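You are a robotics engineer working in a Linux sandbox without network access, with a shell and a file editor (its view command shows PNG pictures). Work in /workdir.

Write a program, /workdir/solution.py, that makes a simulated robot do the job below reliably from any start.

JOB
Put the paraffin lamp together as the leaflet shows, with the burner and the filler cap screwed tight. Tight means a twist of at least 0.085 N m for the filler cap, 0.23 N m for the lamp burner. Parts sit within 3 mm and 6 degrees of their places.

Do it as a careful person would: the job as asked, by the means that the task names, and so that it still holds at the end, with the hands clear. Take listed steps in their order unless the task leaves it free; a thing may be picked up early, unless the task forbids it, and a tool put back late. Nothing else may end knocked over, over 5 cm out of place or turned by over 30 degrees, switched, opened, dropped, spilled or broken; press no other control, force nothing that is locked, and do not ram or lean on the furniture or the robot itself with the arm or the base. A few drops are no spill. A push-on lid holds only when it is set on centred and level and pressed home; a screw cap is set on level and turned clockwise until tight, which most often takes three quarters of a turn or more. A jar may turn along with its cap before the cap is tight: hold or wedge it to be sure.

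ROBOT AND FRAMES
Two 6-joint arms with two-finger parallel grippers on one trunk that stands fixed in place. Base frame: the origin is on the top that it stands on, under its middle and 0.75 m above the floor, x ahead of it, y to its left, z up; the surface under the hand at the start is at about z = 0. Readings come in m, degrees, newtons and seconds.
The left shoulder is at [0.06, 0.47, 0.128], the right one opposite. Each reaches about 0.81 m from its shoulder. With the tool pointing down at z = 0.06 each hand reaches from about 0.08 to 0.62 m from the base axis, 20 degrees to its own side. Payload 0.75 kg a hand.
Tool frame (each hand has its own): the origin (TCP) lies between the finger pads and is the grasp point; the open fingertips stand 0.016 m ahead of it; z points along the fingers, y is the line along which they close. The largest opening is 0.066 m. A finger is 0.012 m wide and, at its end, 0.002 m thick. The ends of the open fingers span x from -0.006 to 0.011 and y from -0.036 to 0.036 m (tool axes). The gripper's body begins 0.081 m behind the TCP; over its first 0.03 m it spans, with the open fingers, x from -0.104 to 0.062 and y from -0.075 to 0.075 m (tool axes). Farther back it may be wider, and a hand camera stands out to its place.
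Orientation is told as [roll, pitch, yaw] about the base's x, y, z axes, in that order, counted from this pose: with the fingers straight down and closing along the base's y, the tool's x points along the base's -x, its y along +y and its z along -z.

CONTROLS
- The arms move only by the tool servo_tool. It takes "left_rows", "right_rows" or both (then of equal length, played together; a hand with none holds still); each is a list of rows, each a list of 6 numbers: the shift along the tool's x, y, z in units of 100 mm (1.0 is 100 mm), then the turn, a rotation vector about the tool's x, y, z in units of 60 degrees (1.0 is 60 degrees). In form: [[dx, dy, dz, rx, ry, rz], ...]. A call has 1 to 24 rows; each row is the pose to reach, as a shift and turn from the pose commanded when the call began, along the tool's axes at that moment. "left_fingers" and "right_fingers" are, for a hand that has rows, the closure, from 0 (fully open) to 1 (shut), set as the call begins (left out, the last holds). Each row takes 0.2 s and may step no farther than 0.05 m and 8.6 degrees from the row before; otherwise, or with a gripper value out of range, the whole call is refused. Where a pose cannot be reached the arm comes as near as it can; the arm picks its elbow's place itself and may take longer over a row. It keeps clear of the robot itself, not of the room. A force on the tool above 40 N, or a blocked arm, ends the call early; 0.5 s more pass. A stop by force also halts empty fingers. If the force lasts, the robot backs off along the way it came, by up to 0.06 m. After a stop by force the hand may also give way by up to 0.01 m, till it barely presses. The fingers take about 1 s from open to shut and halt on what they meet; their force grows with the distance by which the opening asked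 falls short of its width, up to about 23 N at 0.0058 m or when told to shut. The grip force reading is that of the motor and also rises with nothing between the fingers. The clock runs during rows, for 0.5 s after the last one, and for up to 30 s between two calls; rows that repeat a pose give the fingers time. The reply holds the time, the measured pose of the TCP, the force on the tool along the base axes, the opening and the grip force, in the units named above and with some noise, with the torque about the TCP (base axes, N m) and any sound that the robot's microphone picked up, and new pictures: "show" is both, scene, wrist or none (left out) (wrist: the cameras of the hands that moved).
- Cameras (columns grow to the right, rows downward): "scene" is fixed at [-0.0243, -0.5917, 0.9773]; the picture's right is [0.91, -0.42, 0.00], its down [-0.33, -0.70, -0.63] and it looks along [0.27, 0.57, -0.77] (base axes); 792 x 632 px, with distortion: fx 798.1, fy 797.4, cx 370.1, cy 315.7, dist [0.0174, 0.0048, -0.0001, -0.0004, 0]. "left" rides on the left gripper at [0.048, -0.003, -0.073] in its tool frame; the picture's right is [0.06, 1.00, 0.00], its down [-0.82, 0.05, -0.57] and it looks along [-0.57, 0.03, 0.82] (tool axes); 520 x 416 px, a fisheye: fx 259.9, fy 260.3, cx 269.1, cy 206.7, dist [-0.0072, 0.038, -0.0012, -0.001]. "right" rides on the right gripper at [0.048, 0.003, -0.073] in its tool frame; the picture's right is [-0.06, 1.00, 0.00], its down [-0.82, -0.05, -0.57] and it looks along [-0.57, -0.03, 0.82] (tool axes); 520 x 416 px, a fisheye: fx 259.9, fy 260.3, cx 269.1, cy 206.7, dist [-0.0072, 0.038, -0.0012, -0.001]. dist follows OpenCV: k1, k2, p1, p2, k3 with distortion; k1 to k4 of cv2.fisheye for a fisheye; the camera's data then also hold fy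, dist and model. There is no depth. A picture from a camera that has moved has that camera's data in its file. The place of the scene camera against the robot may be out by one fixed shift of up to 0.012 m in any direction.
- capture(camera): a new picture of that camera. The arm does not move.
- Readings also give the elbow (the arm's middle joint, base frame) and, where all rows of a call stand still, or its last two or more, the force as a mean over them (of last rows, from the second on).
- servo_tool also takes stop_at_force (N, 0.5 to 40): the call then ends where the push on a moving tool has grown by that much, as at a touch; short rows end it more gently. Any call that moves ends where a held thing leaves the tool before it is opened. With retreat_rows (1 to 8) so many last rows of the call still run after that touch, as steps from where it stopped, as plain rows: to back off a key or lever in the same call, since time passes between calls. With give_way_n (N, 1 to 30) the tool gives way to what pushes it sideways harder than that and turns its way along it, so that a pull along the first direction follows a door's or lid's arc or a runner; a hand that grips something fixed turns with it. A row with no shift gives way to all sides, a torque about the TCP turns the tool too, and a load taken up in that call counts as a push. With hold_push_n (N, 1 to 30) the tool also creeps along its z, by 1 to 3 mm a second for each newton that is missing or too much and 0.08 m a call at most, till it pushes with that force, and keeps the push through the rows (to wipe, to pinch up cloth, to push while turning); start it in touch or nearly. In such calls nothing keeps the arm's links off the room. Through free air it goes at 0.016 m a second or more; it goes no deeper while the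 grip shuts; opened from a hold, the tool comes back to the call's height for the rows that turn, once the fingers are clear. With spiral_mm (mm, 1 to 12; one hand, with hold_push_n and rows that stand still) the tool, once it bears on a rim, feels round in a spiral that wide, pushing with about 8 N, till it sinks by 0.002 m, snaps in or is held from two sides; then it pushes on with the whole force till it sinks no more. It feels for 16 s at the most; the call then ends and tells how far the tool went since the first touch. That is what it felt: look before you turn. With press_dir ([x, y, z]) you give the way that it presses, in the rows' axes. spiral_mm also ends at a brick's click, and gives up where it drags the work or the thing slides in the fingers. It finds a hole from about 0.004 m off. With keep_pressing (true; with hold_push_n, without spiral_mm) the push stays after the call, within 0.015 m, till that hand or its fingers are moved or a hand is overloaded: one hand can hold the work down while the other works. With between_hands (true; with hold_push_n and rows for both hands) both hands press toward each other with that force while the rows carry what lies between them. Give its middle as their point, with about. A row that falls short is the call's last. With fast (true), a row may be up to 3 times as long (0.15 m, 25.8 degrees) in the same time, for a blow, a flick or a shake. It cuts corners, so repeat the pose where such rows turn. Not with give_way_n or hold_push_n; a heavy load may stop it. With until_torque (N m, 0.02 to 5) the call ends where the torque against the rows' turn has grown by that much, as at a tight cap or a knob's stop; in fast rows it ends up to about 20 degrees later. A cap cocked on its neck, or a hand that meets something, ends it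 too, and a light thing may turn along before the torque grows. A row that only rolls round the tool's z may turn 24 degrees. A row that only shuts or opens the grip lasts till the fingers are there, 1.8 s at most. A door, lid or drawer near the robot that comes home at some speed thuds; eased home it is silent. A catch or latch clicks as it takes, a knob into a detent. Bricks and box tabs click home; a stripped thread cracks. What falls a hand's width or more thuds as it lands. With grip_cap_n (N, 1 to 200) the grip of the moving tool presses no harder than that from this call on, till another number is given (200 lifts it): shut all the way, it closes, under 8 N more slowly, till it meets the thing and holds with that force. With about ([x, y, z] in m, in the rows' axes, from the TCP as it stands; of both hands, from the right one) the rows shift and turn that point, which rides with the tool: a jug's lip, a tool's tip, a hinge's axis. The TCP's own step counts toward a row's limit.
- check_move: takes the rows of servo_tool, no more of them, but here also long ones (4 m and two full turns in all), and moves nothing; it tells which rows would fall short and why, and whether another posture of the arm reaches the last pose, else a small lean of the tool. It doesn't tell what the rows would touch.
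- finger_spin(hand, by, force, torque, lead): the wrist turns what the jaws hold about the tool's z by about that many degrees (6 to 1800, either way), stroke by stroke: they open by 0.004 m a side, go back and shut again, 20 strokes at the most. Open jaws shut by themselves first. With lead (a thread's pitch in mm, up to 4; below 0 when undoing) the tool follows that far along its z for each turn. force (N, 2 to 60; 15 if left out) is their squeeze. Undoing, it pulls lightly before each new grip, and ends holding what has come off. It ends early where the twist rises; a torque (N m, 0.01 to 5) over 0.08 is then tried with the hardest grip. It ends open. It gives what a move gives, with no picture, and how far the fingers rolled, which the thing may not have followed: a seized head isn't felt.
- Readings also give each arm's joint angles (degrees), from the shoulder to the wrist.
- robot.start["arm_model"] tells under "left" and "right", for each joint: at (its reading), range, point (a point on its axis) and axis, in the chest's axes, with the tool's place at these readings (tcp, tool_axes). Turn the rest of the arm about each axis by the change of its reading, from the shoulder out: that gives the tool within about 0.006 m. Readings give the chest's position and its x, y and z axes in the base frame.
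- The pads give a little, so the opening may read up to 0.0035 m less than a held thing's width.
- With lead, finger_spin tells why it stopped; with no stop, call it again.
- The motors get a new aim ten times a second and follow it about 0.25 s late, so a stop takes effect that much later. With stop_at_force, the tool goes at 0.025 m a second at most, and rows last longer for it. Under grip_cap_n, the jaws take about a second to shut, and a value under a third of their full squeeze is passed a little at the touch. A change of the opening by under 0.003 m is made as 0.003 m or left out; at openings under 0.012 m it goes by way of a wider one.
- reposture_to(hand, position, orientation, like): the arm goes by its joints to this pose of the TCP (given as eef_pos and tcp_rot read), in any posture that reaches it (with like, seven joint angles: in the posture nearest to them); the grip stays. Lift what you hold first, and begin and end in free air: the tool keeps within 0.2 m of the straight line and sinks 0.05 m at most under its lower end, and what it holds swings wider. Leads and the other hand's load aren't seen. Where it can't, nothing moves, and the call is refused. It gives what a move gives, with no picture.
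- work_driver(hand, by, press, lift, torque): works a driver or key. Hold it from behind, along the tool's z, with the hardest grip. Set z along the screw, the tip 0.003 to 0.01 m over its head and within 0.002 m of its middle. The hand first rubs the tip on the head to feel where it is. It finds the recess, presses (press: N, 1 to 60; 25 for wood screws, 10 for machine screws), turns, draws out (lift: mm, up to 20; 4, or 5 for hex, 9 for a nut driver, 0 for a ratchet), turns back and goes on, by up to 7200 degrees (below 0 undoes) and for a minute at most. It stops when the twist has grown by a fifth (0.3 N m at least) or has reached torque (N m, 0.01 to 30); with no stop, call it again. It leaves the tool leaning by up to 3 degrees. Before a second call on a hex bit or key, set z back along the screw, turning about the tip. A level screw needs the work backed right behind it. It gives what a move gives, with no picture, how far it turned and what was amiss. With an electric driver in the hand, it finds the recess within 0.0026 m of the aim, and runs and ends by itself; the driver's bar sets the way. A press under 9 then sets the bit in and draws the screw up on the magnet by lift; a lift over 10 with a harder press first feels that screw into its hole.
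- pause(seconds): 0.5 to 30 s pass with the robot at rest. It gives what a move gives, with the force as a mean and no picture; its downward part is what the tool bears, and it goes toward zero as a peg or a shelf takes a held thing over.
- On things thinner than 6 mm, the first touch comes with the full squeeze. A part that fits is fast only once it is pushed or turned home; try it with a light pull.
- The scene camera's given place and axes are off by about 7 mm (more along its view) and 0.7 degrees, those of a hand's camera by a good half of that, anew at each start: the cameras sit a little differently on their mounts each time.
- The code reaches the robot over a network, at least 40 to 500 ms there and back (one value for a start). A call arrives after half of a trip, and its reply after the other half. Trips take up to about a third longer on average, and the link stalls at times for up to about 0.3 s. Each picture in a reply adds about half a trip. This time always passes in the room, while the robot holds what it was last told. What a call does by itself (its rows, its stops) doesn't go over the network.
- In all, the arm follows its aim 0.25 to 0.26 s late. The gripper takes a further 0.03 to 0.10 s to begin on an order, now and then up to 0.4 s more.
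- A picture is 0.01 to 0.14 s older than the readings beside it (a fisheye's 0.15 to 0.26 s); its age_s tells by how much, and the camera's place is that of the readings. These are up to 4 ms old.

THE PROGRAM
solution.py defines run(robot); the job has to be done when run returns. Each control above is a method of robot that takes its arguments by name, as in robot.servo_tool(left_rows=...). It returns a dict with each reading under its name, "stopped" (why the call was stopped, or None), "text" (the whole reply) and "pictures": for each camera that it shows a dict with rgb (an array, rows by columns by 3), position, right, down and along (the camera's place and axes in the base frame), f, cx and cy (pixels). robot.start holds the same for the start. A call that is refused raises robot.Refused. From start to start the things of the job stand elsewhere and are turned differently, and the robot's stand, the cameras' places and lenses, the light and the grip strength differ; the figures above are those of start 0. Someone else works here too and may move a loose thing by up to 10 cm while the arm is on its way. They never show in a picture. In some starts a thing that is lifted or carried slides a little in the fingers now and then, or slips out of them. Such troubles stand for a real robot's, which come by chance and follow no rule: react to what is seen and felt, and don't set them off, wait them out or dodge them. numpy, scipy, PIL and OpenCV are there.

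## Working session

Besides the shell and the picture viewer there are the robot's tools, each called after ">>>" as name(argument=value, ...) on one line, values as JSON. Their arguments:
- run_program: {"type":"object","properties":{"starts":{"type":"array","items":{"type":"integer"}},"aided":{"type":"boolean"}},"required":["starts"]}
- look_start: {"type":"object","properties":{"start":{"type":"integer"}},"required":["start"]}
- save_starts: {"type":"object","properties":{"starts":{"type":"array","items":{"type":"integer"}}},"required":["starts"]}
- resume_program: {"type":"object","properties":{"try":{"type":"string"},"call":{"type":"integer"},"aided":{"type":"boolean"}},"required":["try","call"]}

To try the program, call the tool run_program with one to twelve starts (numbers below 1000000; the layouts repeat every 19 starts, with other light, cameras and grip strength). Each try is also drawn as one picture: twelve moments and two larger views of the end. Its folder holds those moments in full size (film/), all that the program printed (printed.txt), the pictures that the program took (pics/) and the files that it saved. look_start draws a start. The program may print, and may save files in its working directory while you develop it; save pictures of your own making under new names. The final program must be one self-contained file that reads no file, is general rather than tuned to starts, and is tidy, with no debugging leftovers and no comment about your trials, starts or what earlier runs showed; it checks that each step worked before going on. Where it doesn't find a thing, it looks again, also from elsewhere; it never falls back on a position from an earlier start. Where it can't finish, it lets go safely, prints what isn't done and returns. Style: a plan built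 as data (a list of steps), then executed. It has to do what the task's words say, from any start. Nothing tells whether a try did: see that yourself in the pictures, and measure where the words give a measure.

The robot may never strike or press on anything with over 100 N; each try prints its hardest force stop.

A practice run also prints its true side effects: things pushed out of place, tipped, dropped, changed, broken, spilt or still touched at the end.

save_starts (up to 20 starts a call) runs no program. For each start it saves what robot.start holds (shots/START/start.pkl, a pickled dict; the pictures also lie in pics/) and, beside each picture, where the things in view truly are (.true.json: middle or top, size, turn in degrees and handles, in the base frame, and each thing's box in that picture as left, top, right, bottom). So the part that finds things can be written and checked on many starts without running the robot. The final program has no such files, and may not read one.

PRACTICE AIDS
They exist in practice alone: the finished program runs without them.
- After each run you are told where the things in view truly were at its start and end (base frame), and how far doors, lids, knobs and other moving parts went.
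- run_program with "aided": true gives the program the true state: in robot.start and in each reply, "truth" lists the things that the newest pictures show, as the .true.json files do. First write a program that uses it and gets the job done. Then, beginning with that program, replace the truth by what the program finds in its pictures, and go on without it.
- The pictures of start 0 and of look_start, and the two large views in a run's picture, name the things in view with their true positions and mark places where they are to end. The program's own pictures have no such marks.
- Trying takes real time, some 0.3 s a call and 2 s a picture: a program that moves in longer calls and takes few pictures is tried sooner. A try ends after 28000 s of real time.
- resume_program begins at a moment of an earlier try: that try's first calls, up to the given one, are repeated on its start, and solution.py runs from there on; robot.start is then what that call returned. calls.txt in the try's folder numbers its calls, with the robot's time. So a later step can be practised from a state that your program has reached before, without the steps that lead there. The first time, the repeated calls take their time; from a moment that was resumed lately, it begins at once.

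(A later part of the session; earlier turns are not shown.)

```bash
cd /workdir && cat src/50_find.py src/55_parts.py
```

```text
# ---------------------------------------------------------------- finding things

def find_board(views):
    """The board's rough pose: where its rectangle best covers the green of the pictures."""
    X = grid((-0.1, -0.7, BOARD_TOP), 0.01, (100, 150, 1))[:, :, 0]
    green, count = 0, 1e-3
    for view in views:
        rgb, seen = sample(view.rgb, view.project(X)), view.sees(X.reshape(-1, 3), []).reshape(X.shape[:2])
        green, count = green + seen * np.clip(np.log(rgb[..., 1] / rgb[..., 0]) / 0.15 - 0.3, -1, 1), count + seen
    around, best = grid((-0.45, -0.45, BOARD_TOP / 2), 0.01, (91, 91, 1)).reshape(-1, 3), []
    for turn in np.arange(-90, 90, 3) * DEG:
        away = BOARD[0].distance(around @ rz(turn)).reshape(91, 91)
        match = cv2.filter2D(green / count, -1, np.where(away < 0, 1.0, -1.0 * (away < 0.04)), borderType=0)
        best.append((match.max(), Pose(X.reshape(-1, 3)[match.argmax()] * [1, 1, 0], rz(turn))))
    return max(best, key=lambda found: found[0])[1]


def ground(board, X):
    """The height of what lies under these points: board or table."""
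    return BOARD_TOP * (BOARD[0].distance(board.pose.local(X * [1, 1, 0] + EZ * BOARD_TOP / 2)) < 0)


def set_down(body, R, over, board):
    """The body's pose with these axes, resting with its middle over a point."""
    pose = Pose(over - R @ body.middle, R)
    X = pose(body.points)
    return pose.shifted(EZ * (ground(board, X) - X[:, 2]).max())


def resting(body, board, shift):
    """How a loose body may differ from its pose: freely along the ground, and in tilt at the board's edge."""
    pose = body.pose
    level = np.ptp(ground(board, pose(body.points))) == 0 and pose(body.points)[:, 2].min() < BOARD_TOP + 3 * MM
    tilt = np.clip(angle(pose.z, EZ * np.sign(pose.z[2] + 1e-9)) / DEG, 0.5, 2.5) if level else 2 * shift
    return spread([shift, shift, 0.5 if level else shift / 2], [tilt, tilt, 2.5 * shift], pose.R @ body.middle)


def ramp(value, low, high):
    return np.float32(np.clip((value - low) / (high - low), 0, 1))


def tint_maps(view, board):
    """For each tint and pixel, a vote from 1 where it shows the tint to -1 where it shows table or board."""
    X = grid((-0.23, -0.45, BOARD_TOP / 2), 0.02, (24, 46, 1)).reshape(-1, 3)
    away, X = BOARD[0].distance(X), board.pose(X)
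    seen, tones = view.sees(X, []), np.diff(np.log(view.rgb))
    zones = seen & (away < 0), seen & (away > 0.02)
    if min(zone.sum() for zone in zones) < 25:
        return None
    green, wood = (np.median(sample(tones, view.project(X[zone])[None])[0], 0) for zone in zones)
    span = max(green[0] - wood[0], 0.1)
    pale = (green[0] - tones[..., 0]) / span
    blue = tones[..., 1] - green[1] + np.clip(green[1] - wood[1], 0.1 * span, 0.7 * span) * pale
    over = view.mask(placed([board]))
    inside, outside = ndi.binary_erosion(over, iterations=4), ~ndi.binary_dilation(over, iterations=4)
    odd = np.maximum(inside * pale, outside * (1 - pale))
    grey, warm = (blue + 0.2 * odd) * ramp(blue, -0.07, -0.03) * ramp(blue, 0.25, 0.21), ramp(pale, 0.6, 0.9)
    plain = ramp(np.abs(blue), 0.1, 0.04) * ramp(odd, 0.45, 0.2)
    maps = {"blue": ramp(blue, 0.18, 0.22), "white": ramp(grey, 0.05, 0.09), "glass": ramp(grey, 0.03, 0.07),
            "brass": np.maximum(ramp(blue, -0.07, -0.11), 0.6 * warm * ramp(odd, 0.5, 0.8) * ramp(blue, 0.04, 0))}
    maps = {tint: np.float16(match - (1 - match) * (0.2 + 0.8 * plain)).ravel() for tint, match in maps.items()}
    return {**maps, "dark": maps["white"], "plain": plain > 0.8}


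def colours(view, maps, body, others):
    """The votes of the pixels on which the body should show."""
    X, tints = body.probes
    X = body.pose(X)
    seen, at = view.sees(X, placed({body, *others})), view.index(X)
    return np.concatenate([maps[tint][at[seen & (tints == tint)]] for tint in set(tints)], dtype=float)


class Clutter:
    """Whatever else lies on the table, as low columns up to the first height that a picture sees through."""

    CORNER, CELL, SHAPE = np.array([-0.06, -0.7, 0.005]), 0.01, (90, 140, 9)

    def __init__(self, heights):
        solid = np.arange(30) < heights[..., None]
        solid[0, 0, 0] = True
        self.table = (ndi.distance_transform_edt(~solid) - ndi.distance_transform_edt(solid)) * self.CELL

    def distance(self, X):
        return ndi.map_coordinates(self.table, ((X - self.CORNER) / self.CELL).T, order=1, mode="nearest")


class Evidence:
    """What some pictures tell about the space over the table."""

    CORNER, CELL, SHAPE = np.array([-0.06, -0.52, 0.0025]), 5 * MM, (164, 228, 30)
    SURE = 3.5

    def __init__(self, views, board, known):
        self.board, self.known = board, []
        self.tints = {view: maps for view in views for maps in [tint_maps(view, board)] if maps}
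        self.open = {view: np.ones(view.size[::-1], bool) for view in self.tints}
        self.places = grid(self.CORNER, self.CELL, self.SHAPE[:2] + (1,)).reshape(-1, 3)
        self.cells = {view: np.array([view.index(self.places + EZ * self.CELL * k) for k in range(self.SHAPE[2])])
                      for view in self.tints}
        self.on_board = ground(board, self.places).reshape(self.SHAPE[:2]) > 0
        for view in self.tints:
            self.cover(view, view.screens)
        for body in known:
            self.explain(body)

    def cover(self, view, solids):
        self.open[view] &= ~ndi.binary_dilation(view.mask(solids), iterations=3)
        self.open[view][0, 0] = False

    def explain(self, body):
        self.known.append(body)
        for view in self.tints:
            self.cover(view, placed([body]))

    def volume(self, tint):
        """The mean vote for a tint in each cell, layer by layer and with a margin."""
        total, count = 0, np.float32(1)
        for view, at in self.cells.items():
            free = self.open[view].ravel()
            total, count = total + (np.float32(self.tints[view][tint]) * free)[at], count + free[at]
        return np.pad((total / count).reshape(-1, *self.SHAPE[:2]), ((0, 1), (50, 50), (50, 50)))

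    def clutter(self):
        X, through, blocked = grid(Clutter.CORNER, Clutter.CELL, Clutter.SHAPE), 0, 0
        for view, maps in self.tints.items():
            at, plain = view.index(X), ndi.binary_opening(maps["plain"], iterations=3)
            through = through + (plain & self.open[view]).ravel()[at]
            blocked = blocked + (~plain & self.open[view]).ravel()[at]
        return Clutter(ndi.grey_opening(np.cumprod(through == 0, 2).sum(2) * (blocked[..., 0] > 1), 5))

    def fills(self, body, R, volumes):
        """For each place on the ground, how well the body with these axes fills its tints and no more."""
        X, tints = body.probes
        X = (X - body.middle) @ R.T
        floor = ((body.points - body.middle) @ R[2]).min()
        outer = X[ConvexHull(X[:, :2]).vertices]
        probes = [(tint, x, 1 / len(X)) for tint, x in zip(tints, X)]
        probes += [(body.solids[0].tint, x + 12 * MM * unit(x * [1, 1, 0]), -1 / len(outer)) for x in outer]
        maps = np.zeros((2,) + self.SHAPE[:2], np.float32)
        for level in (0, 1):
            for tint, x, weight in probes:
                i, j, k = np.rint((x + EZ * (level * BOARD_TOP - floor - self.CORNER[2])) / self.CELL).astype(int)
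                maps[level] += weight * volumes[tint][np.clip(k, 0, self.SHAPE[2]),
                                                      50 + i:50 + i + self.SHAPE[0], 50 + j:50 + j + self.SHAPE[1]]
        return np.where(self.on_board, maps[1], maps[0])

    def rims(self, body, R):
        """For each place on the ground, how well a circle shows where the standing body's top rim would be."""
        X = body.points @ R.T
        radius = norm(X[X[:, 2] > X[:, 2].max() - MM, :2]).max() / (self.CELL / 2)
        ring = grid((-36, -36), 1, (73, 73)) @ [1, 1j]
        ring = np.exp(-(np.abs(ring) - radius + 0.3) ** 2 + 2j * np.angle(ring)) / (11 * radius)
        plane = grid(self.CORNER * [1, 1, 0], self.CELL / 2, (2 * self.SHAPE[0], 2 * self.SHAPE[1], 1))[:, :, 0]
        maps = []
        for height in np.ptp(X[:, 2]) + np.array([0, BOARD_TOP]):
            total, count = 0, 1.0
            for view in self.tints:
                uv, seen = view.project(plane + EZ * height), self.open[view].ravel()[view.index(plane + EZ * height)]
                gx, gy = np.gradient(sample(np.log(view.rgb) @ View.TONES.T, uv), axis=(0, 1))
                edge = np.square(gx + 1j * gy).sum(-1) * seen
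                edge = edge / (np.abs(edge) + 0.015 ** 2)
                circle = cv2.filter2D(edge.real, -1, ring.real) + cv2.filter2D(edge.imag, -1, ring.imag)
                total, count = total + ndi.maximum_filter(circle, 2)[::2, ::2], count + seen[::2, ::2]
            maps.append(total / np.maximum(count, 4))
        return np.where(self.on_board, maps[1], maps[0])

    def peaks(self, scores):
        at = np.flatnonzero((scores == ndi.maximum_filter(scores, 7)) & (scores > max(0.1, scores.max() / 2)))
        return at[np.argsort(-scores.flat[at])][:5]

    def by_colour(self, body):
        """Poses at which the colours suggest the body, in one of the ways that it can rest."""
        volumes = {tint: self.volume(tint) for tint in {solid.tint for solid in body.solids}}
        for tilt in body.tilts:
            step = 360 if tilt % 180 == 0 and body.round else 15
            turns = [rz(heading * DEG) @ ry(tilt * DEG) for heading in range(0, 360, step)]
            maps = np.array([self.fills(body, R, volumes) for R in turns])
            for at in self.peaks(maps.max(0)):
                R, place = turns[maps.reshape(len(turns), -1)[:, at].argmax()], self.places[at]
                pose = set_down(body, R, place, self.board)
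                yield pose
                X = pose(body.points)
                off = ground(self.board, X) == 0
                if tilt % 180:
                    yield set_down(body, rz(np.pi) @ R, place, self.board)
                elif 0.3 < off.mean() < 1:
                    outward = unit((X[off].mean(0) - X[~off].mean(0)) * [1, 1, 0])
                    yield set_down(body, exp(np.cross(EZ, outward) * 18 * DEG) @ R, place, self.board)

    def by_rim(self, body):
        for R in (ry(tilt * DEG) for tilt in body.tilts if tilt % 180 == 0 and body.round):
            for at in self.peaks(self.rims(body, R)):
                yield set_down(body, R, self.places[at], self.board)

    def test(self, body, pose, shift):
        """Fit the body from this pose; returns how sure its edges and colours make it, and where it ends."""
        trial, belief = body.at(pose), Belief()
        belief.reset(trial, resting(trial, self.board, shift))
        support = belief.fit(list(self.tints), trial, self.known, 0)
        if not support or np.mean(gaps(trial.pose(body.probes[0]), placed(self.known)) < 0) > 0.1:
            return 0, pose
        match = np.concatenate([[0]] + [colours(view, maps, trial, self.known) for view, maps in self.tints.items()])
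        return (support - 0.18) * np.sqrt(belief.length) * np.clip(match.mean() + 0.5, 0, 1), trial.state

    def find(self, body):
        """How sure the body's likeliest pose is, and that pose."""
        def ranked(trials):
            return sorted(trials, key=lambda trial: -trial[0])

        shift = np.clip(body.solids[0].size / MM / 13, 4, 15)
        trials = [self.test(body, body.pose, 3) if body.state else (0, None)]
        if trials[0][0] > 1.5 * self.SURE:
            return trials[0]
        guesses = list(self.by_colour(body))
        trials = ranked(trials + [self.test(body, pose, shift) for pose in guesses])
        if trials[0][0] < 1.5 * self.SURE:
            trials = ranked(trials + [self.test(body, pose, 2 * shift) for pose in guesses]
                            + [self.test(body, pose, 4) for pose in self.by_rim(body)])
        again = [pose for _, pose in trials[:3] if pose]
        if again and abs(again[0].z[2]) > 0.8 and 180 in body.tilts:
            again.append(again[0] * Pose(2 * body.middle, DOWN))
        if again and not body.round:
            trials += [self.test(body, again[0] * Pose(EY * way), shift) for way in (-0.09, -0.045, 0.045, 0.09)]
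        return ranked(trials + [self.test(body, pose, 3) for pose in again])[0]

    def turn(self, body):
        """Turn the body about its axis till its solids off the axis lie on their edges."""
        sides = Body("sides", [s for s in body.solids if norm(s.middle[:2]) > 0.01])
        axial = Body("rest", [s for s in body.solids if s not in sides.solids], body.pose)

        def merit(pose):
            sides.state = pose
            outlines = [Outline(view, sides, self.known + [axial]) for view in self.tints]
            return sum(o.merit(o.uv[None], 0)[0] - 0.15 * len(o.X) for o in outlines if len(o.locate(Belief())))

        if sides.solids:
            turns = np.arange(0, 360, 4) * DEG
            body.state = max((body.pose * Pose(R=rz(turn)) for turn in turns), key=merit)
            body.state = self.test(body, body.state, 1)[1]

    def assign(self, wanted):
        """Place the wanted bodies, the surest first; those that aren't found are left without a pose."""
        found = {body: self.find(body) for body in wanted}
        while found and max(sure for sure, _ in found.values()) > self.SURE:
            body = max(found, key=lambda candidate: found[candidate][0])
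            body.state, body.parent = found.pop(body)[1], None
            self.turn(body)
            self.explain(body)
            for other, (sure, pose) in found.items():
                if sure > self.SURE and self.test(other, pose, 1)[0] < 0.7 * sure:
                    found[other] = self.find(other)
        if 0 < len(found) < len(wanted):
            return self.assign(list(found))
        for body in found:
            body.state = body.parent = None


# ---------------------------------------------------------------- the parts, and how to hold them

Grip = namedtuple("Grip", "tool width cost")
PLAY = 12 * MM


@cache
def finger_points():
    """Points of the shut fingers, and the side to which each one opens."""
    points = [(side, solid.surface(6 * MM if solid.corners[:, 2].max() > 0 else 12 * MM)) for side, solid in FINGERS]
    return np.vstack([X for _, X in points]), np.concatenate([[side] * len(X) for side, X in points])


def fingers_at(opening):
    X, sides = finger_points()
    return X + np.outer(sides, EY * min(opening, WIDEST) / 2)


class Part(Body):
    """A loose thing, with the tilts (degrees) at which it can rest and the force (N) to hold it with.

    Its pinches, the best first, tell where the pads may lie: off its axis, above its foot, and how far apart (mm).
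    """

    def __init__(self, name, solids, tilts, squeeze=0, pinches=()):
        super().__init__(name, solids)
        self.tilts, self.squeeze, self.pinches = tilts, squeeze, np.array(pinches) * MM

    @cached_property
    def grips(self):
        """The tool's poses on the part at which only the pads touch it."""
        grips, solids = [], [(solid, Pose()) for solid in self.solids if isinstance(solid, Lathe)]
        for (rank, (aside, height, width)), lean in product(enumerate(self.pinches), np.arange(-180, 180, 11.25)):
            R = tool_axes(0, lean * DEG)
            tool = Pose([0, aside, height] - R @ PADS, R)
            shut = tool(fingers_at(width + 4 * MM))
            coming = np.vstack([backed(tool, way)(fingers_at(width + PLAY)) for way in np.arange(8) * 10 * MM])
            palm = gaps(self.points, [(solid, tool) for solid in PALM]).min()
            if gaps(shut, solids).min() > 0.8 * MM and gaps(coming, solids).min() > 1.5 * MM and palm > 10 * MM:
                grips.append(Grip(tool, width, 0.15 * rank + 0.25 * (lean / 45) ** 2))
        return grips

    def reverse(self, views, others):
        """Turn the pose end over end if the pictures ask for it; tells whether they did."""
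        return False


class Cap(Part):
    """Its outline is the same both ways up: only the hollow at its foot tells the ends apart."""

    RINGS = np.array([[rz(turn)[:, 0] * radius for turn in np.arange(24) * 15 * DEG] for radius in (6.3, 10.3)]) * MM

    def reverse(self, views, others):
        turned, ends = self.pose * Pose(2 * self.middle, DOWN), [(0.5 / MM, False)]
        for view, end in product(views, (self.pose, turned)):
            to, X = end.p - view.camera.pose.p, end(self.RINGS)
            seen = view.sees(X[1], placed(others))
            if seen.mean() > 0.7:
                inner, outer = np.log(sample(view.rgb, view.project(X)).sum(-1))
                hollow = np.median(np.abs(inner - outer)[seen]) > 0.16
                ends.append((view.f[0] * (to @ end.z) / (to @ to), hollow == (end is turned)))
        if max(ends)[1]:
            self.state = self.state * Pose(2 * self.middle, DOWN)
        return max(ends)[1]


def make_parts():
    return {part.name: part for part in (
        Cap("filler cap", CAP, (0, 90, 180), 40, [(0, 5.5, 24.4), (0, 8, 24.4)]),
        Part("wick", WICK, (0, 90, 180), 11, [(0, 40, 29.8), (0, 27, 29.8)]),
        Part("burner", BURNER, (0, 74, 108, 180), 22, [(0, 42.5, 57.6), (0, 45, 57.6), (0, 14, 50.6)]),
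        Part("flame spreader", SPREADER, (0, 90, 180), 14, [(0, 26, 24)]),
        Part("shade ring", RING, (0, 180), 200, [(65.8, 14, 10), (-65.8, 14, 10)]),
        Part("chimney", CHIMNEY, (0, 96, 180), 15, [(0, 112, 39.2), (0, 100, 39.2), (0, 44, 57.6), (0, 8, 50)]),
        Part("shade", SHADE, (0, 180), 200, [(0, 70, 59.6), (0, 72.5, 59.6)]))}
```

```bash
cd /workdir && cat src/60_arm.py src/70_room.py
```

```text
# ---------------------------------------------------------------- moving an arm

class Trouble(Exception):
    """A step did not go as planned."""


class Arm(Kinematics):
    """An arm with its readings; its moves make up for the sag and friction of the joints."""

    STIFFNESS = np.array([2.5, 4, 5.5, 1.2, 2, 0.25]) / DEG

    def __init__(self, robot, side, listener):
        self.robot, self.side, self.listener = robot, side, listener
        model = robot.start["arm_model"][side]
        signs = np.array([-1, 1, 1, -1, 1, -1.0]) if model["axis"][0][2] < 0 else np.ones(6)
        super().__init__(np.array(model["point"][1]) + np.round(robot.start["chest position"], 3), signs)
        self.take(robot.start)
        self.camera = Body("camera", [], self.reading.inv() * camera_pose(robot.start["pictures"][side]), self)
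        self.mirror = np.array([1, np.sign(self.shoulder[1]), 1])
        self.aim, self.way, self.learned = self.q, np.zeros(6), np.zeros((2, 6))
        self.held = None

    def take(self, reply):
        self.reply, self.opening = reply, reply[self.side + "_opening"]
        self.reading = Pose(reply[self.side + "_eef_pos"],
                            Rotation.from_euler("xyz", reply[self.side + "_tcp_rot"], degrees=True).as_matrix() @ DOWN)
        coarse = np.delete(reply[self.side + "_joint angles"], 2) * DEG
        fine = self.solve_read(self.reading)
        self.q = fine if fine is not None and np.abs(fine - coarse).max() < 0.4 * DEG else coarse

    def sync(self):
        """Command the pose that the arm has, so that the command is known."""
        here, read = self.q, [list(self.reply[self.side + name]) for name in ("_eef_pos", "_tcp_rot", "_joint angles")]
        with suppress(self.robot.Refused):
            self.listener(self.robot.reposture_to(hand=self.side, position=read[0], orientation=read[1], like=read[2]))
        self.aim, self.way, self.learned = here, np.zeros(6), np.zeros((2, 6))

    def send(self, aims, width=None, **options):
        """Command these joint angles, one row each."""
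        if width is not None:
            options[self.side + "_fingers"] = float(np.clip(1 - width / WIDEST, 0, 1))
        legs = [(a, b, self.read(a).to(self.read(b))) for a, b in pairwise([self.aim, *aims])]
        aims = np.vstack([np.linspace(a, b, int(max(norm(way[:3]) / (45 * MM), norm(way[3:]) / (8 * DEG))) + 2)[1:]
                          for a, b, way in legs])
        for part in np.array_split(aims, (len(aims) + 23) // 24):
            start = self.read(self.aim).inv()
            steps = [start * self.read(aim) for aim in part]
            rows = [np.r_[step.p * 10, log(step.R) / DEG / 60].tolist() for step in steps]
            reply = self.robot.servo_tool(**{self.side + "_rows": rows}, **options)
            self.listener(reply)
            self.aim = part[-1]
            if reply["stopped"] or "out of reach" in reply["text"]:
                self.sync()
                raise Trouble(f"the {self.side} arm stopped: {reply['stopped'] or 'out of reach'}")

    def lead(self, q, way):
        """How far the command must lie beyond q for joints that move this way."""
        load = self.gravity(q)
        sag = np.array([0, 0.15 + 0.13 * load[1], 0.4, 0, 0.6 * load[4], 0]) * DEG
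        drag = np.array([0.16, 0.25 + 0.1 * abs(load[1]), 0.45, 0.12, 0.22, 0.17]) * DEG
        return way * drag - sag + self.learned[0] + way * self.learned[1]

    def follow(self, path, pace=1.0, learn=True, **options):
        """Go through these joint readings; pace 1 is about 0.13 m/s."""
        stations = [self.q]
        for q in path:
            span = np.abs(q - stations[-1])
            size = max(span @ [0.6, 0.6, 0.45, 0.15, 0.2, 0] / (32 * MM), norm(span) / (5 * DEG))
            stations += list(np.linspace(stations[-1], q, int(size / pace) + 2)[1:])
        if pace > 0.3:
            stations[-1:] = [stations[-1] + (stations[-2] - stations[-1]) * left for left in (0.4, 0.1, 0)]
        aims, last = [], self.q
        for q in stations[1:]:
            moves = np.abs(q - last) > 0.03 * DEG
            self.way, last = np.where(moves, np.sign(q - last), self.way), np.where(moves, q, last)
            aims.append(q + self.lead(q, self.way))
        self.send(aims + aims[-1:], **options)
        if learn:
            miss = np.clip(path[-1] - self.q, -0.5 * DEG, 0.5 * DEG)
            self.learned += [0.35 * miss, 0.3 * miss * self.way]

    def glide(self, goal, pace=0.3, **options):
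        """Move the tool along a straight line."""
        start = self.pose
        way = start.to(goal)
        parts = np.linspace(0, 1, int(max(norm(way[:3]) / (15 * MM), norm(way[3:]) / (4 * DEG))) + 2)[1:]
        path = [self.solve(start.nudged(way * part), slack=3 * DEG) for part in parts]
        if any(q is None for q in path) or np.abs(np.diff([self.q] + path, axis=0)).max() > 30 * DEG:
            raise Trouble(f"the {self.side} arm can't go straight on")
        self.follow(path, pace, **options)

    def settle(self, goal, within=0.6 * MM):
        """Try again till the tool is at its goal; the height counts for less."""
        for attempt in range(7):
            if norm(self.reply[self.side + "_ft_force"]) > 27:
                raise Trouble(f"something is in the {self.side} hand's way")
            miss = self.pose.to(goal)
            if norm(miss[:2]) < within and abs(miss[2]) < 1.5 * MM and norm(miss[3:]) < 0.6 * DEG:
                return
            self.glide(goal, learn=attempt < 3)

    def solids(self, q=None):
        chain = self.true_chain(self.q if q is None else q)
        return finger_solids(chain[0], self.opening) + link_solids(*chain)

    def fingers(self):
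        lines = [(FINGER_LINES + EY * self.opening / 2) * [1, side, 1] for side in (-1, 1)]
        return Body("fingers", [Lines(np.vstack(lines))], Pose(), self)

    def open(self, width):
        self.send([self.aim] * 3, width)

    def shut(self, force):
        self.send([self.aim] * 7, 0, grip_cap_n=force)

    def press(self, force):
        """Bear straight down from where the tool rests."""
        tool, at, axes = self.chain(self.q)
        torque = np.cross(axes, tool.p - at) @ (-force * EZ)
        self.way = np.r_[np.clip(torque[:5] / 0.5, -1, 1), self.way[5]]
        aim = np.r_[(self.q + self.lead(self.q, self.way) + torque / self.STIFFNESS)[:5], self.aim[5]]
        self.send([*np.linspace(self.aim, aim, 5)[1:], aim])

    def relax(self):
        """Stop pushing, and stay."""
        self.way = np.zeros(6)
        self.send(np.linspace(self.aim, self.q + self.lead(self.q, self.way), 4)[1:])

    def roll(self, turn):
        """Turn the tool about its z; returns the twist (N m) that then holds against a clockwise turn."""
        end = self.aim + np.eye(6)[5] * self.signs[5] * turn
        self.way[5] = np.sign(end[5] - self.aim[5])
        self.send([end, end])
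        return self.reply[self.side + "_moment"][2]


# ---------------------------------------------------------------- keeping clear

@cache
def body_points():
    return np.vstack([solid.surface(16 * MM) for solid in PALM]), LINKS[0].surface(25 * MM)


def travel(a, b):
    """About how far the hand moves between two postures."""
    return np.abs(b - a) @ [0.45, 0.45, 0.4, 0.15, 0.2, 0.08]


class Space:
    """What one arm must keep clear of."""

    def __init__(self, arm, solids, clutter, floor=0.0):
        self.arm, self.solids, self.clutter, self.floor = arm, solids, clutter, floor
        self.middles = np.array([pose(solid.middle) for solid, pose in solids])
        self.reaches = np.square([solid.size + 45 * MM for solid, _ in solids])

    def clearance(self, q, opening, load=np.zeros((0, 3))):
        """The room left between the arm with its load (points on the tool) and the solids, and the clutter."""
        chain, (palm, forearm), near = self.arm.true_chain(q), body_points(), np.vstack([fingers_at(opening), load])
        lower, upper = link_solids(*chain)[len(PALM):][:2]
        X = np.vstack([chain[0](near), chain[0](palm), lower[1](forearm)])
        spare = np.repeat([0, 8 * MM, 12 * MM], [len(near), len(palm), len(forearm)])
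        close = np.square(X).sum(1) - 2 * self.middles @ X.T < (self.reaches - np.square(self.middles).sum(1))[:, None]
        room = min((X[:, 2] - spare).min() - self.floor, gaps(X[:-len(forearm):2], [upper]).min() - 8 * MM, 33 * MM)
        for (solid, pose), some in zip(self.solids, close):
            if some.any():
                room = min(room, (solid.distance(pose.local(X[some])) - spare[some]).min())
        low = X[X[:, 2] < 0.12]
        return np.array([room, self.clutter.distance(low).min() if self.clutter and len(low) else 1])

    def route(self, goal, opening, load):
        """Joint readings that lead to the goal with room to spare, from two trees that grow toward each other."""
        ends, random = np.array([self.arm.q, goal]), np.random.default_rng(0)
        tight = np.array([self.clearance(q, opening, load) for q in ends]) - 1.5 * MM
        if tight[1, 0] < -1.5 * MM:
            raise Trouble(f"no room there for the {self.arm.side} arm")

        def advance(a, b):
            for q in np.linspace(a, b, int(travel(a, b) / 0.02) + 2)[1:]:
                need = np.minimum((tight + 0.08 * travel(ends, q)[:, None]).min(0), [25 * MM, 10 * MM])
                if np.any(self.clearance(q, opening, load) < need):
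                    return a
                a = q
            return b

        def shortened(path):
            for _ in range(50 * (len(path) > 2)):
                i, j = np.sort(random.choice(len(path) - 1, 2, replace=False))
                a, b = (path[k] + random.choice([k > i, random.uniform()]) * (path[k + 1] - path[k]) for k in (i, j))
                if advance(a, b) is b:
                    path = [*path[:i + 1], a, b, *path[j + 1:]]
            return [b for a, b in pairwise(path) if travel(a, b) > 1e-6]

        if advance(ends[0], goal) is goal:
            return [goal]
        trees = [[end] for end in ends[:, None]]
        for count in range(2500):
            grown, other = trees[count % 2], trees[1 - count % 2]
            around = grown[random.integers(len(grown))][-1]
            aim = np.clip(random.normal(around, random.uniform(5, 45) * DEG), LOW, HIGH)
            for tree in (grown, other):
                path = tree[travel(np.array([path[-1] for path in tree]), aim).argmin()]
                aim = advance(path[-1], aim)
                if travel(path[-1], aim) == 0:
                    break
                tree.append(np.vstack([path, aim]))
            if travel(grown[-1][-1], other[-1][-1]) == 0:
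                return shortened([*trees[0][-1], *trees[1][-1][-2::-1]])
        raise Trouble(f"no free way for the {self.arm.side} arm")


# ---------------------------------------------------------------- the room

Station = namedtuple("Station", "place heading lean")
PARK = Station((0.26, 0.5, 0.31), 0, 0)
SURVEYS = [[PARK, Station((0.13, 0.21, 0.28), 0, -13), Station((0.3, 0.21, 0.29), 0, -4),
            Station((0.42, 0.2, 0.3), 0, 6)],
           [Station((0.33, 0.36, 0.3), -100, 5), Station((0.17, 0.12, 0.31), -35, 10),
            Station((0.4, 0.25, 0.3), -40, 15), Station((0.22, 0.2, 0.28), 70, 0)]]


class Room:
    """The robot, and what it believes about the things around it."""

    def __init__(self, robot):
        self.robot, self.belief, self.clutter = robot, Belief(), None
        self.arms = [Arm(robot, side, self.hear) for side in ("left", "right")]
        self.scene = Body("camera", [], camera_pose(robot.start["pictures"]["scene"]))
        self.belief.reset(self.scene, spread(7, 0.7))
        for arm in self.arms:
            self.belief.reset(arm, np.diag(arm.SPREAD ** 2))
            self.belief.reset(arm.camera, spread([4, 3, 4.5], 0.35))
        self.board, self.leaflet = Body("board", BOARD), Part("leaflet", LEAFLET, (0,))
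        self.holder = Body("holder", HOLDER, Pose(), self.board)
        self.lamp, self.parts = Part("font", FONT, (0,)), make_parts()
        self.fixtures = [(solid, Pose()) for solid in (*POST, HEAD)]
        self.fixtures += [(KEEP_OUT, Pose(arm.shoulder * [1, 1, 0])) for arm in self.arms]
        self.first_view = self.view(picture=robot.start["pictures"]["scene"])

    def hear(self, reply):
        for arm in self.arms:
            before = arm.q
            arm.take(reply)
            self.belief.fade(arm, np.exp(-norm(arm.q - before) / (60 * DEG)))

    def other(self, arm):
        return self.arms[arm is self.arms[0]]

    def things(self, *but):
        bodies = [self.board, self.holder, self.leaflet, self.lamp, *self.parts.values()] if self.board.state else []
        return [body for body in bodies if body.state and (body.parent or body).state is not None and body not in but]

    def space(self, arm, but=(), beside=None):
        """What is in this arm's way, with the other arm in each of some postures (or as it stands)."""
        other = self.other(arm)
        solids = placed(self.things(arm.held, *but)) + self.fixtures
        for q in [other.q] if beside is None else beside:
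            solids += other.solids(q)[:-2]
        return Space(arm, solids, self.clutter, 0.0 if self.clutter else 0.2)

    def go(self, arm, goal, width=None):
        """Move an arm to these joint readings, around whatever is in its way."""
        if goal is None:
            raise Trouble(f"out of the {arm.side} arm's reach")
        if np.abs(goal - arm.q).max() > 2 * DEG:
            load = arm.held.state(arm.held.points[::3]) if arm.held else np.zeros((0, 3))
            arm.follow(self.space(arm).route(goal, max(arm.opening, width or 0), load), width=width)
        elif width:
            arm.open(width)

    def visit(self, arm, station):
        axes = tool_axes(station.heading * arm.mirror[1] * DEG, station.lean * DEG)
        q = arm.solve(Pose(station.place * arm.mirror, axes))
        if q is not None and station is not PARK and self.space(arm).clearance(q, WIDEST)[0] < 20 * MM:
            raise Trouble("no room to look from there")
        self.go(arm, q, None if arm.held or arm.opening > WIDEST - 3 * MM else WIDEST)

    def rise(self, arm):
        """Lift a hand that is down among the things, if there is room straight above."""
        if arm.pose.p[2] < 0.18:
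            with suppress(Trouble):
                self.go(arm, arm.solve(arm.pose.shifted(EZ * (0.22 - arm.pose.p[2]))))

    def park(self):
        for arm in sorted(self.arms, key=lambda arm: -arm.pose.p[2]):
            self.visit(arm, PARK)

    def view(self, arm=None, picture=None):
        """A new picture from an arm's camera, or else the scene's."""
        name = arm.side if arm else "scene"
        view = View(picture or self.robot.capture(camera=name)["pictures"][name], arm.camera if arm else self.scene)
        if arm and arm.opening > WIDEST - 3 * MM and not self.clutter:
            self.belief.fit([view], arm.fingers(), least=0.55)
        solids = [(solid, Pose()) for solid in POST]
        for each in self.arms:
            solids += each.solids()[:len(FINGERS)] + each.solids()[len(FINGERS) + len(PALM) * (each is arm):]
        view.screen(solids)
        return view

    def fit(self, views, body, least=0.3):
        return self.belief.fit(views, body, self.things(), least)

    def survey(self, stations):
        """Pictures from the scene camera and from both hands, each camera placed by the board's edges."""
        views = [self.view()]
        if not self.board.state:
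            self.board.state = find_board(views + [self.first_view])
            self.belief.reset(self.board, spread([20, 20, 0.2], [0.02, 0.02, 2]))
            views.append(self.first_view)
        self.fit(views, self.board)
        for arm in self.arms:
            for station in stations:
                try:
                    self.visit(arm, station)
                except Trouble:
                    continue
                views.append(self.view(arm))
                self.fit(views[-1:], self.board)
                views[-1].freeze()
            self.visit(arm, PARK)
        for view in views:
            view.freeze()
            belief = Belief()
            belief.reset(view.camera, spread(3, 0.2))
            belief.fit([view], self.board, self.things())
            view.fields.clear()
        return views

    def locate(self):
        """Find the font, the leaflet and the parts, from further places if one is missing.

        A part that was left on the font counts as still there unless it shows elsewhere.
        """
        self.park()
        views, parts = [], list(self.parts.values())
        seated = {part: part.state for part in parts if part.parent}
        for stations in SURVEYS:
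            views += self.survey(stations)
            evidence = Evidence(views, self.board, [self.holder])
            evidence.assign([self.leaflet])
            evidence.assign([self.lamp])
            if self.lamp.state:
                evidence.assign(parts)
                if all(part.state for part in parts):
                    break
        self.clutter = evidence.clutter()
        if not self.lamp.state:
            raise Trouble("the font is not in sight")
        for part in parts:
            if part.state:
                part.reverse(views, self.things(part))
            if part.state and part.pose.p[2] > 0.11:
                part.state, part.parent = self.lamp.pose.inv() * part.pose, self.lamp
            elif not part.state and part in seated:
                part.state, part.parent = seated[part], self.lamp
        for body in self.things(self.board, self.holder, self.leaflet):
            self.belief.reset(body, resting(body, self.board, 3))

    def update(self, body):
        """Look for a body that may have been moved, from where the cameras are."""
        views = [self.view(arm) for arm in (None, *self.arms)]
        sure, pose = Evidence(views, self.board, [self.holder]).find(body)
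        if sure > Evidence.SURE and norm(pose.p - body.pose.p) > 8 * MM:
            body.state = pose

    def check(self, view):
        """Make sure that no thing has left the place where this picture should show it."""
        maps = tint_maps(view, self.board)
        for body in self.things(self.board, self.holder, self.leaflet) if maps else ():
            match = colours(view, maps, body, self.things())
            if not body.parent and len(match) > 15 and match.mean() < -0.6:
                trial, belief = body.at(body.pose), Belief()
                belief.reset(trial, resting(trial, self.board, 4))
                if (belief.fit([view], trial, self.things(body), 0) or 1) < 0.35:
                    raise Trouble(f"the {body.name} has moved")
```

```bash
cd /workdir && cat src/90_skills.py
```

```text
# ---------------------------------------------------------------- the plan

# Heights are in mm. `seat` is where the part's foot ends on the font, `stops` are the heights above the seat at
# which it is lined up on the way down, `aim` is the height to which the hand then leads it, and `rest` is how
# far above the seat it stays until it is screwed.
PutOn = namedtuple("PutOn", "part seat stops aim rest")
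# `tips` is the fingertips' height above the part's foot, and `sink` how far they may slide down before they could
# rub on the font. `press` keeps the font from turning (N), and `twist` is the least at which the part is tight (N m).
Screw = namedtuple("Screw", "part seat tips sink press twist")

PLAN = [
    PutOn("filler cap", (52, 0, 109), (26, 15), 2.5, 5),
    Screw("filler cap", (52, 0, 109), 6, 4, 4, 0.085),
    PutOn("wick", (0, 0, 108), (72, 61, 50, 14), -2.5, 0),
    PutOn("burner", (0, 0, 108), (72, 48, 37, 13), 1.5, 4),
    Screw("burner", (0, 0, 108.3), 39, 12, 12, 0.23),
    PutOn("flame spreader", (0, 0, 145), (35, 24, 13), -2.5, 0),
    PutOn("shade ring", (0, 0, 142), (54, 20, 9), 0.5, 0),
    PutOn("chimney", (0, 0, 142), (54, 20, 9), -2.5, 0),
    PutOn("shade", (0, 0, 161), (130, 62, 14, 4), -2.5, 0),
]


class Gauge:
    """Follows the twist while a part is screwed on; the wrist's own friction is what it reads most of the time.

    A stroke binds where the twist is well over the one asked for; short strokes in fresh grips must confirm that.
    """

    def __init__(self, step):
        self.step, self.press, self.readings = step, step.press, []
        self.turned, self.binds, self.twist = 0.0, 0, 0.0

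    def stroke(self, arm, span, height):
        """Turn the part, gripped at this height, by up to an angle; returns how far the hand has turned."""
        step, turned, twists, sunk = self.step, 0.0, [0.0], 0.0
        span, stride = (min(span, 40 * DEG), 5) if self.binds else (span, 20 if self.turned else 3)
        firm = 1.25 if self.turned < 1200 * DEG else 1.05
        arm.press(self.press)
        while span - turned > 2 * DEG and sunk < step.sink and twists[-1] < firm:
            turn = min(span - turned, stride * DEG)
            self.readings.append(arm.roll(turn))
            twists.append((self.readings[-1] - min(np.median(self.readings), 0.08)) / step.twist)
            turned, sunk = turned + turn, (height - arm.pose.p[2]) / MM
            stride = 7 if self.binds or twists[-1] * step.twist > 0.06 else 20
        arm.relax()
        if sunk < step.sink:
            self.binds = self.binds + (twists[-1] >= firm) if max(twists) > 0.6 else 0
        self.press = np.clip(self.press + (sunk < step.sink / 2) - (sunk > step.sink), step.press - 3, step.press + 1)
        self.turned, self.twist = self.turned + turned, twists[-1] * step.twist
        return turned


class Fitter:
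    """Carries out the steps of the plan."""

    PATIENCE = 6

    def __init__(self, robot):
        self.room = Room(robot)
        self.belief, self.lamp = self.room.belief, self.room.lamp
        self.grip, self.origin, self.tried = None, None, []
        self.mishaps = Trouble, robot.Refused, np.linalg.LinAlgError

    def seat(self, step, height=0.0):
        return self.lamp.pose * Pose((step.seat + EZ * height) * MM)

    def misfit(self, step, part, height):
        """How far the part is beside and above a height over its seat (mm), and how much it leans (degrees)."""
        pose = self.seat(step, height).inv() * part.pose
        return norm(pose.p[:2]) / MM, pose.p[2] / MM, angle(pose.z, EZ) / DEG

    def see(self, views, body, shift, turn):
        """Follow a body that may have moved a little (mm, degrees) in these pictures; the lamp may be hidden."""
        if body is self.lamp:
            self.belief.loosen(body, spread([shift, shift, 0.1], [0.1, 0.1, turn]))
        else:
            self.belief.loosen(body, spread(shift, turn, body.state.R @ body.middle))
        support = self.room.fit(views, body)
        if support is None and body is self.lamp:
            return
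        if support is not None and support < 0.3:
            self.belief.loosen(body, spread([5, 5, 1], [1, 1, 5]) if body is self.lamp else spread(4, 6))
            support = self.room.fit(views, body)
        if not support or support < 0.3:
            raise Trouble(f"the {body.name} isn't where it should be")

    def pick(self, carry):
        """Take the part and lift it; tells False instead if a close look shows it the other way round."""
        room, part, arm, grip = self.room, carry.part, carry.arm, carry.grip
        planned = part.pose
        hold = planned.inv() * carry.taking
        room.go(arm, arm.solve(backed(carry.taking, LOOK_BACK)), grip.width + PLAY)
        for back in (25 * MM, 0):
            view = room.view(arm)
            room.fit([view], room.board)
            room.check(view)
            self.see([view], part, 1, 0.5)
            if norm(part.pose.p - planned.p) > 15 * MM:
                raise Trouble(f"the {part.name} has moved")
            if part.reverse([view], room.things(part)):
                self.belief.reset(part, resting(part, room.board, 3))
                return False
            goal = backed(aligned(planned, part.pose) * hold, back)
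            arm.glide(goal)
        arm.settle(goal, MM)
        arm.shut(part.squeeze)
        if not -5 * MM < arm.opening - grip.width < 3 * MM:
            raise Trouble(f"the fingers missed the {part.name}")
        seen, self.origin = arm.pose.inv() * part.pose, part.pose
        part.state, part.parent, arm.held, self.grip = aligned(seen, grip.tool.inv()), arm, part, grip
        self.belief.reset(part, spread(1.5, 2, PADS - part.state.p))
        arm.glide(arm.pose.shifted(EZ * carry.start.lift), learn=False)
        self.see([room.view(arm)], part, 0.5, 1)
        return True

    def steer(self, arm, pose, settle=True):
        """Bring the held part onto this pose."""
        goal = aligned(arm.held.pose, pose) * arm.held.state.inv()
        arm.glide(goal, 0.3 if norm(goal.p - arm.pose.p) > 25 * MM else 0.12, learn=False)
        if settle:
            arm.settle(goal)

    def release(self, arm, onto=None):
        part = arm.held
        arm.relax()
        arm.open(self.grip.width + PLAY)
        part.state, part.parent, arm.held = (onto.pose.inv() if onto else Pose()) * part.pose, onto, None
        self.belief.reset(part, spread(1.2, 1.5, part.state.R @ part.middle))
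        arm.glide(backed(arm.pose, 15 * MM), 0.15, learn=False)
        with suppress(Trouble):
            arm.glide(backed(arm.pose, 45 * MM), 0.5)

    def leave(self, carry):
        """Set the held part down on the table."""
        room, arm, part = self.room, carry.arm, carry.part
        room.go(arm, arm.solve(carry.leaving.shifted(EZ * LIFT)))
        for height in (8 * MM, -1.5 * MM):
            view = room.view(arm)
            room.fit([view], room.board)
            with suppress(Trouble):
                self.see([view], part, 0.5, 1)
            self.steer(arm, carry.end.pose.shifted(EZ * height), height > 0)
        self.release(arm)
        self.see([room.view(arm)], part, 2, 2)
        self.belief.reset(part, resting(part, room.board, 3))

    def watch(self, arm, postures, target):
        """Have the other hand look on from the side, or else the scene camera; returns the eyes to use."""
        room, other = self.room, self.room.other(arm)
        try:
            room.go(other, vantage(room, other, arm, postures + [arm.q], target), WIDEST)
        except Trouble:
            room.visit(other, PARK)
            return [arm, None]
        return [arm, other]

    def look(self, eyes, part, doubt=0):
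        """Follow the lamp and the part; with doubt (mm), the hands may be that far from where they seem to be."""
        views, shift = [self.room.view(eye) for eye in eyes], 1 if doubt else 0.5
        for body, turn, arms in ((self.lamp, shift, self.room.arms), (part, 1.5 * shift, eyes[:1])):
            for arm in arms:
                self.belief.doubt(arm, doubt)
            self.see(views, body, shift, turn)

    def lower(self, step, arm, eyes, aside):
        """Lead the held part down onto its seat; tells whether it went in."""
        part = arm.held
        for height in step.stops:
            self.steer(arm, self.seat(step, height).shifted(aside), False)
            for _ in range(3):
                self.look(eyes, part)
                beside, above, lean = self.misfit(step, part, height)
                if above > 5 and height < step.stops[0]:
                    return False
                self.steer(arm, self.seat(step, height).shifted(aside))
                if beside < 2 and lean < 2.5:
                    break
            if beside > 2:
                return False
        for last in (False, False, True):
            self.steer(arm, self.seat(step, step.aim).shifted(aside), False)
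            self.look(eyes, part)
            beside, above, lean = self.misfit(step, part, step.rest)
            if last or beside < 1.5 or max(above, lean) > 3:
                return self.sits(step, part, step.rest, 3 if step.rest else 6)
            self.steer(arm, self.seat(step, step.rest + 3).shifted(aside))

    def sits(self, step, part, height, high=3):
        beside, above, lean = self.misfit(step, part, height)
        return beside < 2.8 and above < high and lean < max(1.5 * high, 0.11 / part.solids[0].size)

    def choose(self, step, part):
        """The next carry, and whether it ends on the seat; a part that is hemmed in is first given room."""
        planner, above = Planner(self.room, part, self.tried), self.seat(step, step.stops[0]).p[2]
        start = Site(planner, part.pose, max(LIFT, above - part.pose.p[2]) if part.pose.p[2] > 0.08 else LIFT)
        seat = Site(planner, self.seat(step, step.rest), (step.stops[0] - step.rest) * MM)
        cost, carry = planner.toward(start, seat)
        if cost == np.inf:
            near = [other for other in self.room.parts.values()
                    if other.state and gaps(part.pose(part.points), placed([other])).min() < 0.09]
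            cost, carry = cheapest([(0, other) for other in near],
                                   lambda _, other: Planner(self.room, other, self.tried).aside())
        if cost == np.inf:
            raise Trouble(f"no hand can bring the {part.name} to its place")
        self.tried += [carry.taking, carry.leaving]
        return carry, carry.end is seat

    def put_on(self, step):
        room, part = self.room, self.room.parts[step.part]
        for _ in range(6):
            room.park()
            if not part.state:
                raise Trouble(f"the {part.name} is not in sight")
            view = room.view()
            room.fit([view], room.board)
            room.check(view)
            carry, last = self.choose(step, part)
            if self.pick(carry):
                if last:
                    return self.insert(step, part, carry)
                self.leave(carry)
        raise Trouble(f"the {part.name} doesn't come to hand")

    def insert(self, step, part, carry):
        room, arm = self.room, carry.arm
        ways = carry.end.ways(carry.leaving)
        hover = aligned(ways[1] * part.state, self.seat(step, step.stops[0] + 5)) * part.state.inv()
        room.go(arm, arm.solve(hover if arm.solve(hover) is not None else ways[1]))
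        self.see([room.view(arm), room.view()], self.lamp, 1.5, 1.5)
        eyes = self.watch(arm, [arm.solve(ways[i], 8 * DEG) for i in (1, 0, 2)], self.seat(step, step.stops[1]).p)
        for doubt, *aside in ((3, 0, 0), (5, 0, 0), (3, 0.8, 0), (3, -0.4, 0.7), (3, -0.4, -0.7)):
            self.look(eyes, part, doubt)
            if self.lower(step, arm, eyes, np.r_[aside, 0] * MM):
                break
            arm.glide(arm.pose.shifted(EZ * (self.seat(step, step.stops[0]).p - part.pose.p)), learn=False)
        else:
            raise Trouble(f"the {part.name} doesn't go in")
        self.release(arm, self.lamp)
        part.state = aligned(part.state, Pose(np.r_[part.state.p[:2], (step.seat[2] + step.rest) * MM]))
        self.look(eyes, part)
        if not self.sits(step, part, step.rest):
            raise Trouble(f"the {part.name} doesn't sit right")
        if not step.rest:
            self.join(step, part)

    def join(self, step, part):
        """From now on the part belongs to the lamp."""
        pose, (beside, above, lean) = part.state, self.misfit(step, part, 0)
        print(f"{part.name}: in place within {np.hypot(beside, above):.1f} mm and {lean:.1f} degrees")
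        self.lamp.solids = self.lamp.solids + [solid.moved(aligned(pose, Pose(pose.p))) for solid in part.solids]
        del self.room.parts[part.name]

    def stroke(self, step, part, width):
        """The arm that can turn the part farthest in one go, and the tool's poses on the seat, 5 degrees apart."""
        best = None, []
        for arm in self.room.arms:
            space, holds, last = self.room.space(arm, but=[part], beside=[]), [], None
            for heading in np.arange(720, 0, -5) * DEG:
                hold = Pose(EZ * (step.tips + 15.5) * MM, rz(heading) @ DOWN)
                q = arm.solve(self.seat(step, 5) * hold, slack=-5 * DEG)
                if q is None or space.clearance(q, width)[0] < 6 * MM or holds and travel(q, last) > 0.03:
                    holds = []
                else:
                    holds, last = holds + [hold], q
                    best = (arm, holds) if len(best[1]) < len(holds) < 52 else best
        if len(best[1]) < 9:
            raise Trouble(f"no hand can turn the {part.name}")
        return best

    def screw(self, step):
        room, part = self.room, self.room.parts[step.part]
        if not part.parent or self.misfit(step, part, 0)[0] > 6:
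            self.put_on(PLAN[PLAN.index(step) - 1])
        width = part.pinches[0, 2]
        arm, holds = self.stroke(step, part, width + 10 * MM)
        postures = [arm.solve(self.seat(step, 5) * hold) for hold in holds]
        eyes = self.watch(arm, [postures[0], postures[len(holds) // 2], *postures[::-4]], self.seat(step, 15).p)
        room.go(arm, arm.solve(self.seat(step, 45) * holds[0]), width + 10 * MM)
        gauge = Gauge(step)
        self.look(eyes, part)
        while gauge.binds < (3 if self.misfit(step, part, 0)[1] < 1 else 5):
            if gauge.turned > 1800 * DEG:
                raise Trouble(f"the {part.name} doesn't get tight")
            # The pads' middle lies off the wrist's axis: they grip best there, but only a short stroke allows it.
            hold = holds[0] * Pose([-PADS[0] if gauge.binds else 0, 0, 0])
            goal = self.lamp.pose * Pose(np.r_[part.state.p[:2], max(part.state.p[2], step.seat[2] * MM)]) * hold
            arm.glide(goal)
            arm.settle(goal, 0.7 * MM)
            arm.shut(part.squeeze)
            if abs(arm.opening - width) > 4 * MM:
                raise Trouble(f"the fingers missed the {part.name}")
            turned = gauge.stroke(arm, 5 * DEG * (len(holds) - 1), goal.p[2])
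            arm.open(width + 10 * MM)
            clear = goal.p + 2 * part.middle + EZ * (3 - step.tips) * MM
            arm.glide(arm.pose.shifted(EZ * (clear - arm.pose.p)), learn=False)
            arm.roll(-turned)
            part.state = Pose(part.state(part.middle) - part.middle)
            self.belief.reset(part, spread([0.3, 0.3, 1], 0.1))
            self.look(eyes, part)
        arm.glide(backed(arm.pose, 35 * MM), learn=False)
        if not self.sits(step, part, 0, high=2):
            raise Trouble(f"the {part.name} is stuck before its seat")
        print(f"{part.name}: tight at {gauge.twist:.2f} N m after {gauge.turned / DEG:.0f} degrees")
        self.join(step, part)

    def still_has(self, arm, step):
        """Tell whether the arm still has its part; one that has slipped out is taken to lie below the fingers."""
        part = arm.held
        if part and arm.opening < max(self.grip.width - 9.5 * MM, 0.5 * MM):
            if part.name == step.part and self.misfit(step, part, 0)[0] < 8:
                part.state, part.parent = Pose(step.seat * np.array(MM)), self.lamp
            else:
                part.state, part.parent = set_down(part, part.pose.R, part.pose(part.middle), self.room.board), None
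            arm.held = None
        return arm.held is not None

    def let_go(self, step):
        """Set down what is held, straight back if it lay right below, and draw the hands back and up."""
        room = self.room
        for arm in room.arms:
            arm.sync()
        for arm in room.arms:
            if self.still_has(arm, step):
                if abs(self.origin.z[2]) < 0.5 and norm(arm.held.pose.p - self.origin.p - EZ * LIFT) < 10 * MM:
                    self.steer(arm, self.origin.shifted(EZ * 2 * MM), False)
                    self.release(arm)
                else:
                    room.update(self.lamp)
                    room.rise(arm)
            if self.still_has(arm, step):
                room.visit(room.other(arm), PARK)
                carry = Planner(room, arm.held, self.tried).rest_for(arm, self.grip, self.origin)
                self.tried.append(carry.leaving)
                self.leave(carry)
            if room.clutter and room.space(arm).clearance(arm.q, arm.opening)[0] < 10 * MM:
                arm.open(max(arm.opening + PLAY / 2, self.grip.width + PLAY if self.grip else 0))
                with suppress(Trouble):
                    arm.glide(backed(arm.pose, 50 * MM), learn=False)
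            room.rise(arm)

    def run(self):
        """Do the steps in their order, looking afresh after any trouble; returns those left undone."""
        room, todo, troubles, lost = self.room, list(PLAN), 0, True
        while todo and troubles < self.PATIENCE:
            step = todo[0]
            try:
                if lost:
                    self.let_go(step)
                    room.locate()
                    lost = False
                (self.screw if isinstance(step, Screw) else self.put_on)(step)
                todo, troubles, self.tried = todo[1:], 0, []
            except self.mishaps as trouble:
                print(f"{step.part}: {trouble}")
                troubles, lost = troubles + 1, True
        for _ in range(3):
            with suppress(*self.mishaps):
                self.let_go(step)
                room.park()
                break
        return todo


def run(robot):
    todo = Fitter(robot).run()
    for step in todo:
        print(f"Not done: {'screw tight' if isinstance(step, Screw) else 'put on'} the {step.part}")
    if not todo:
        print("The lamp is put together.")
```

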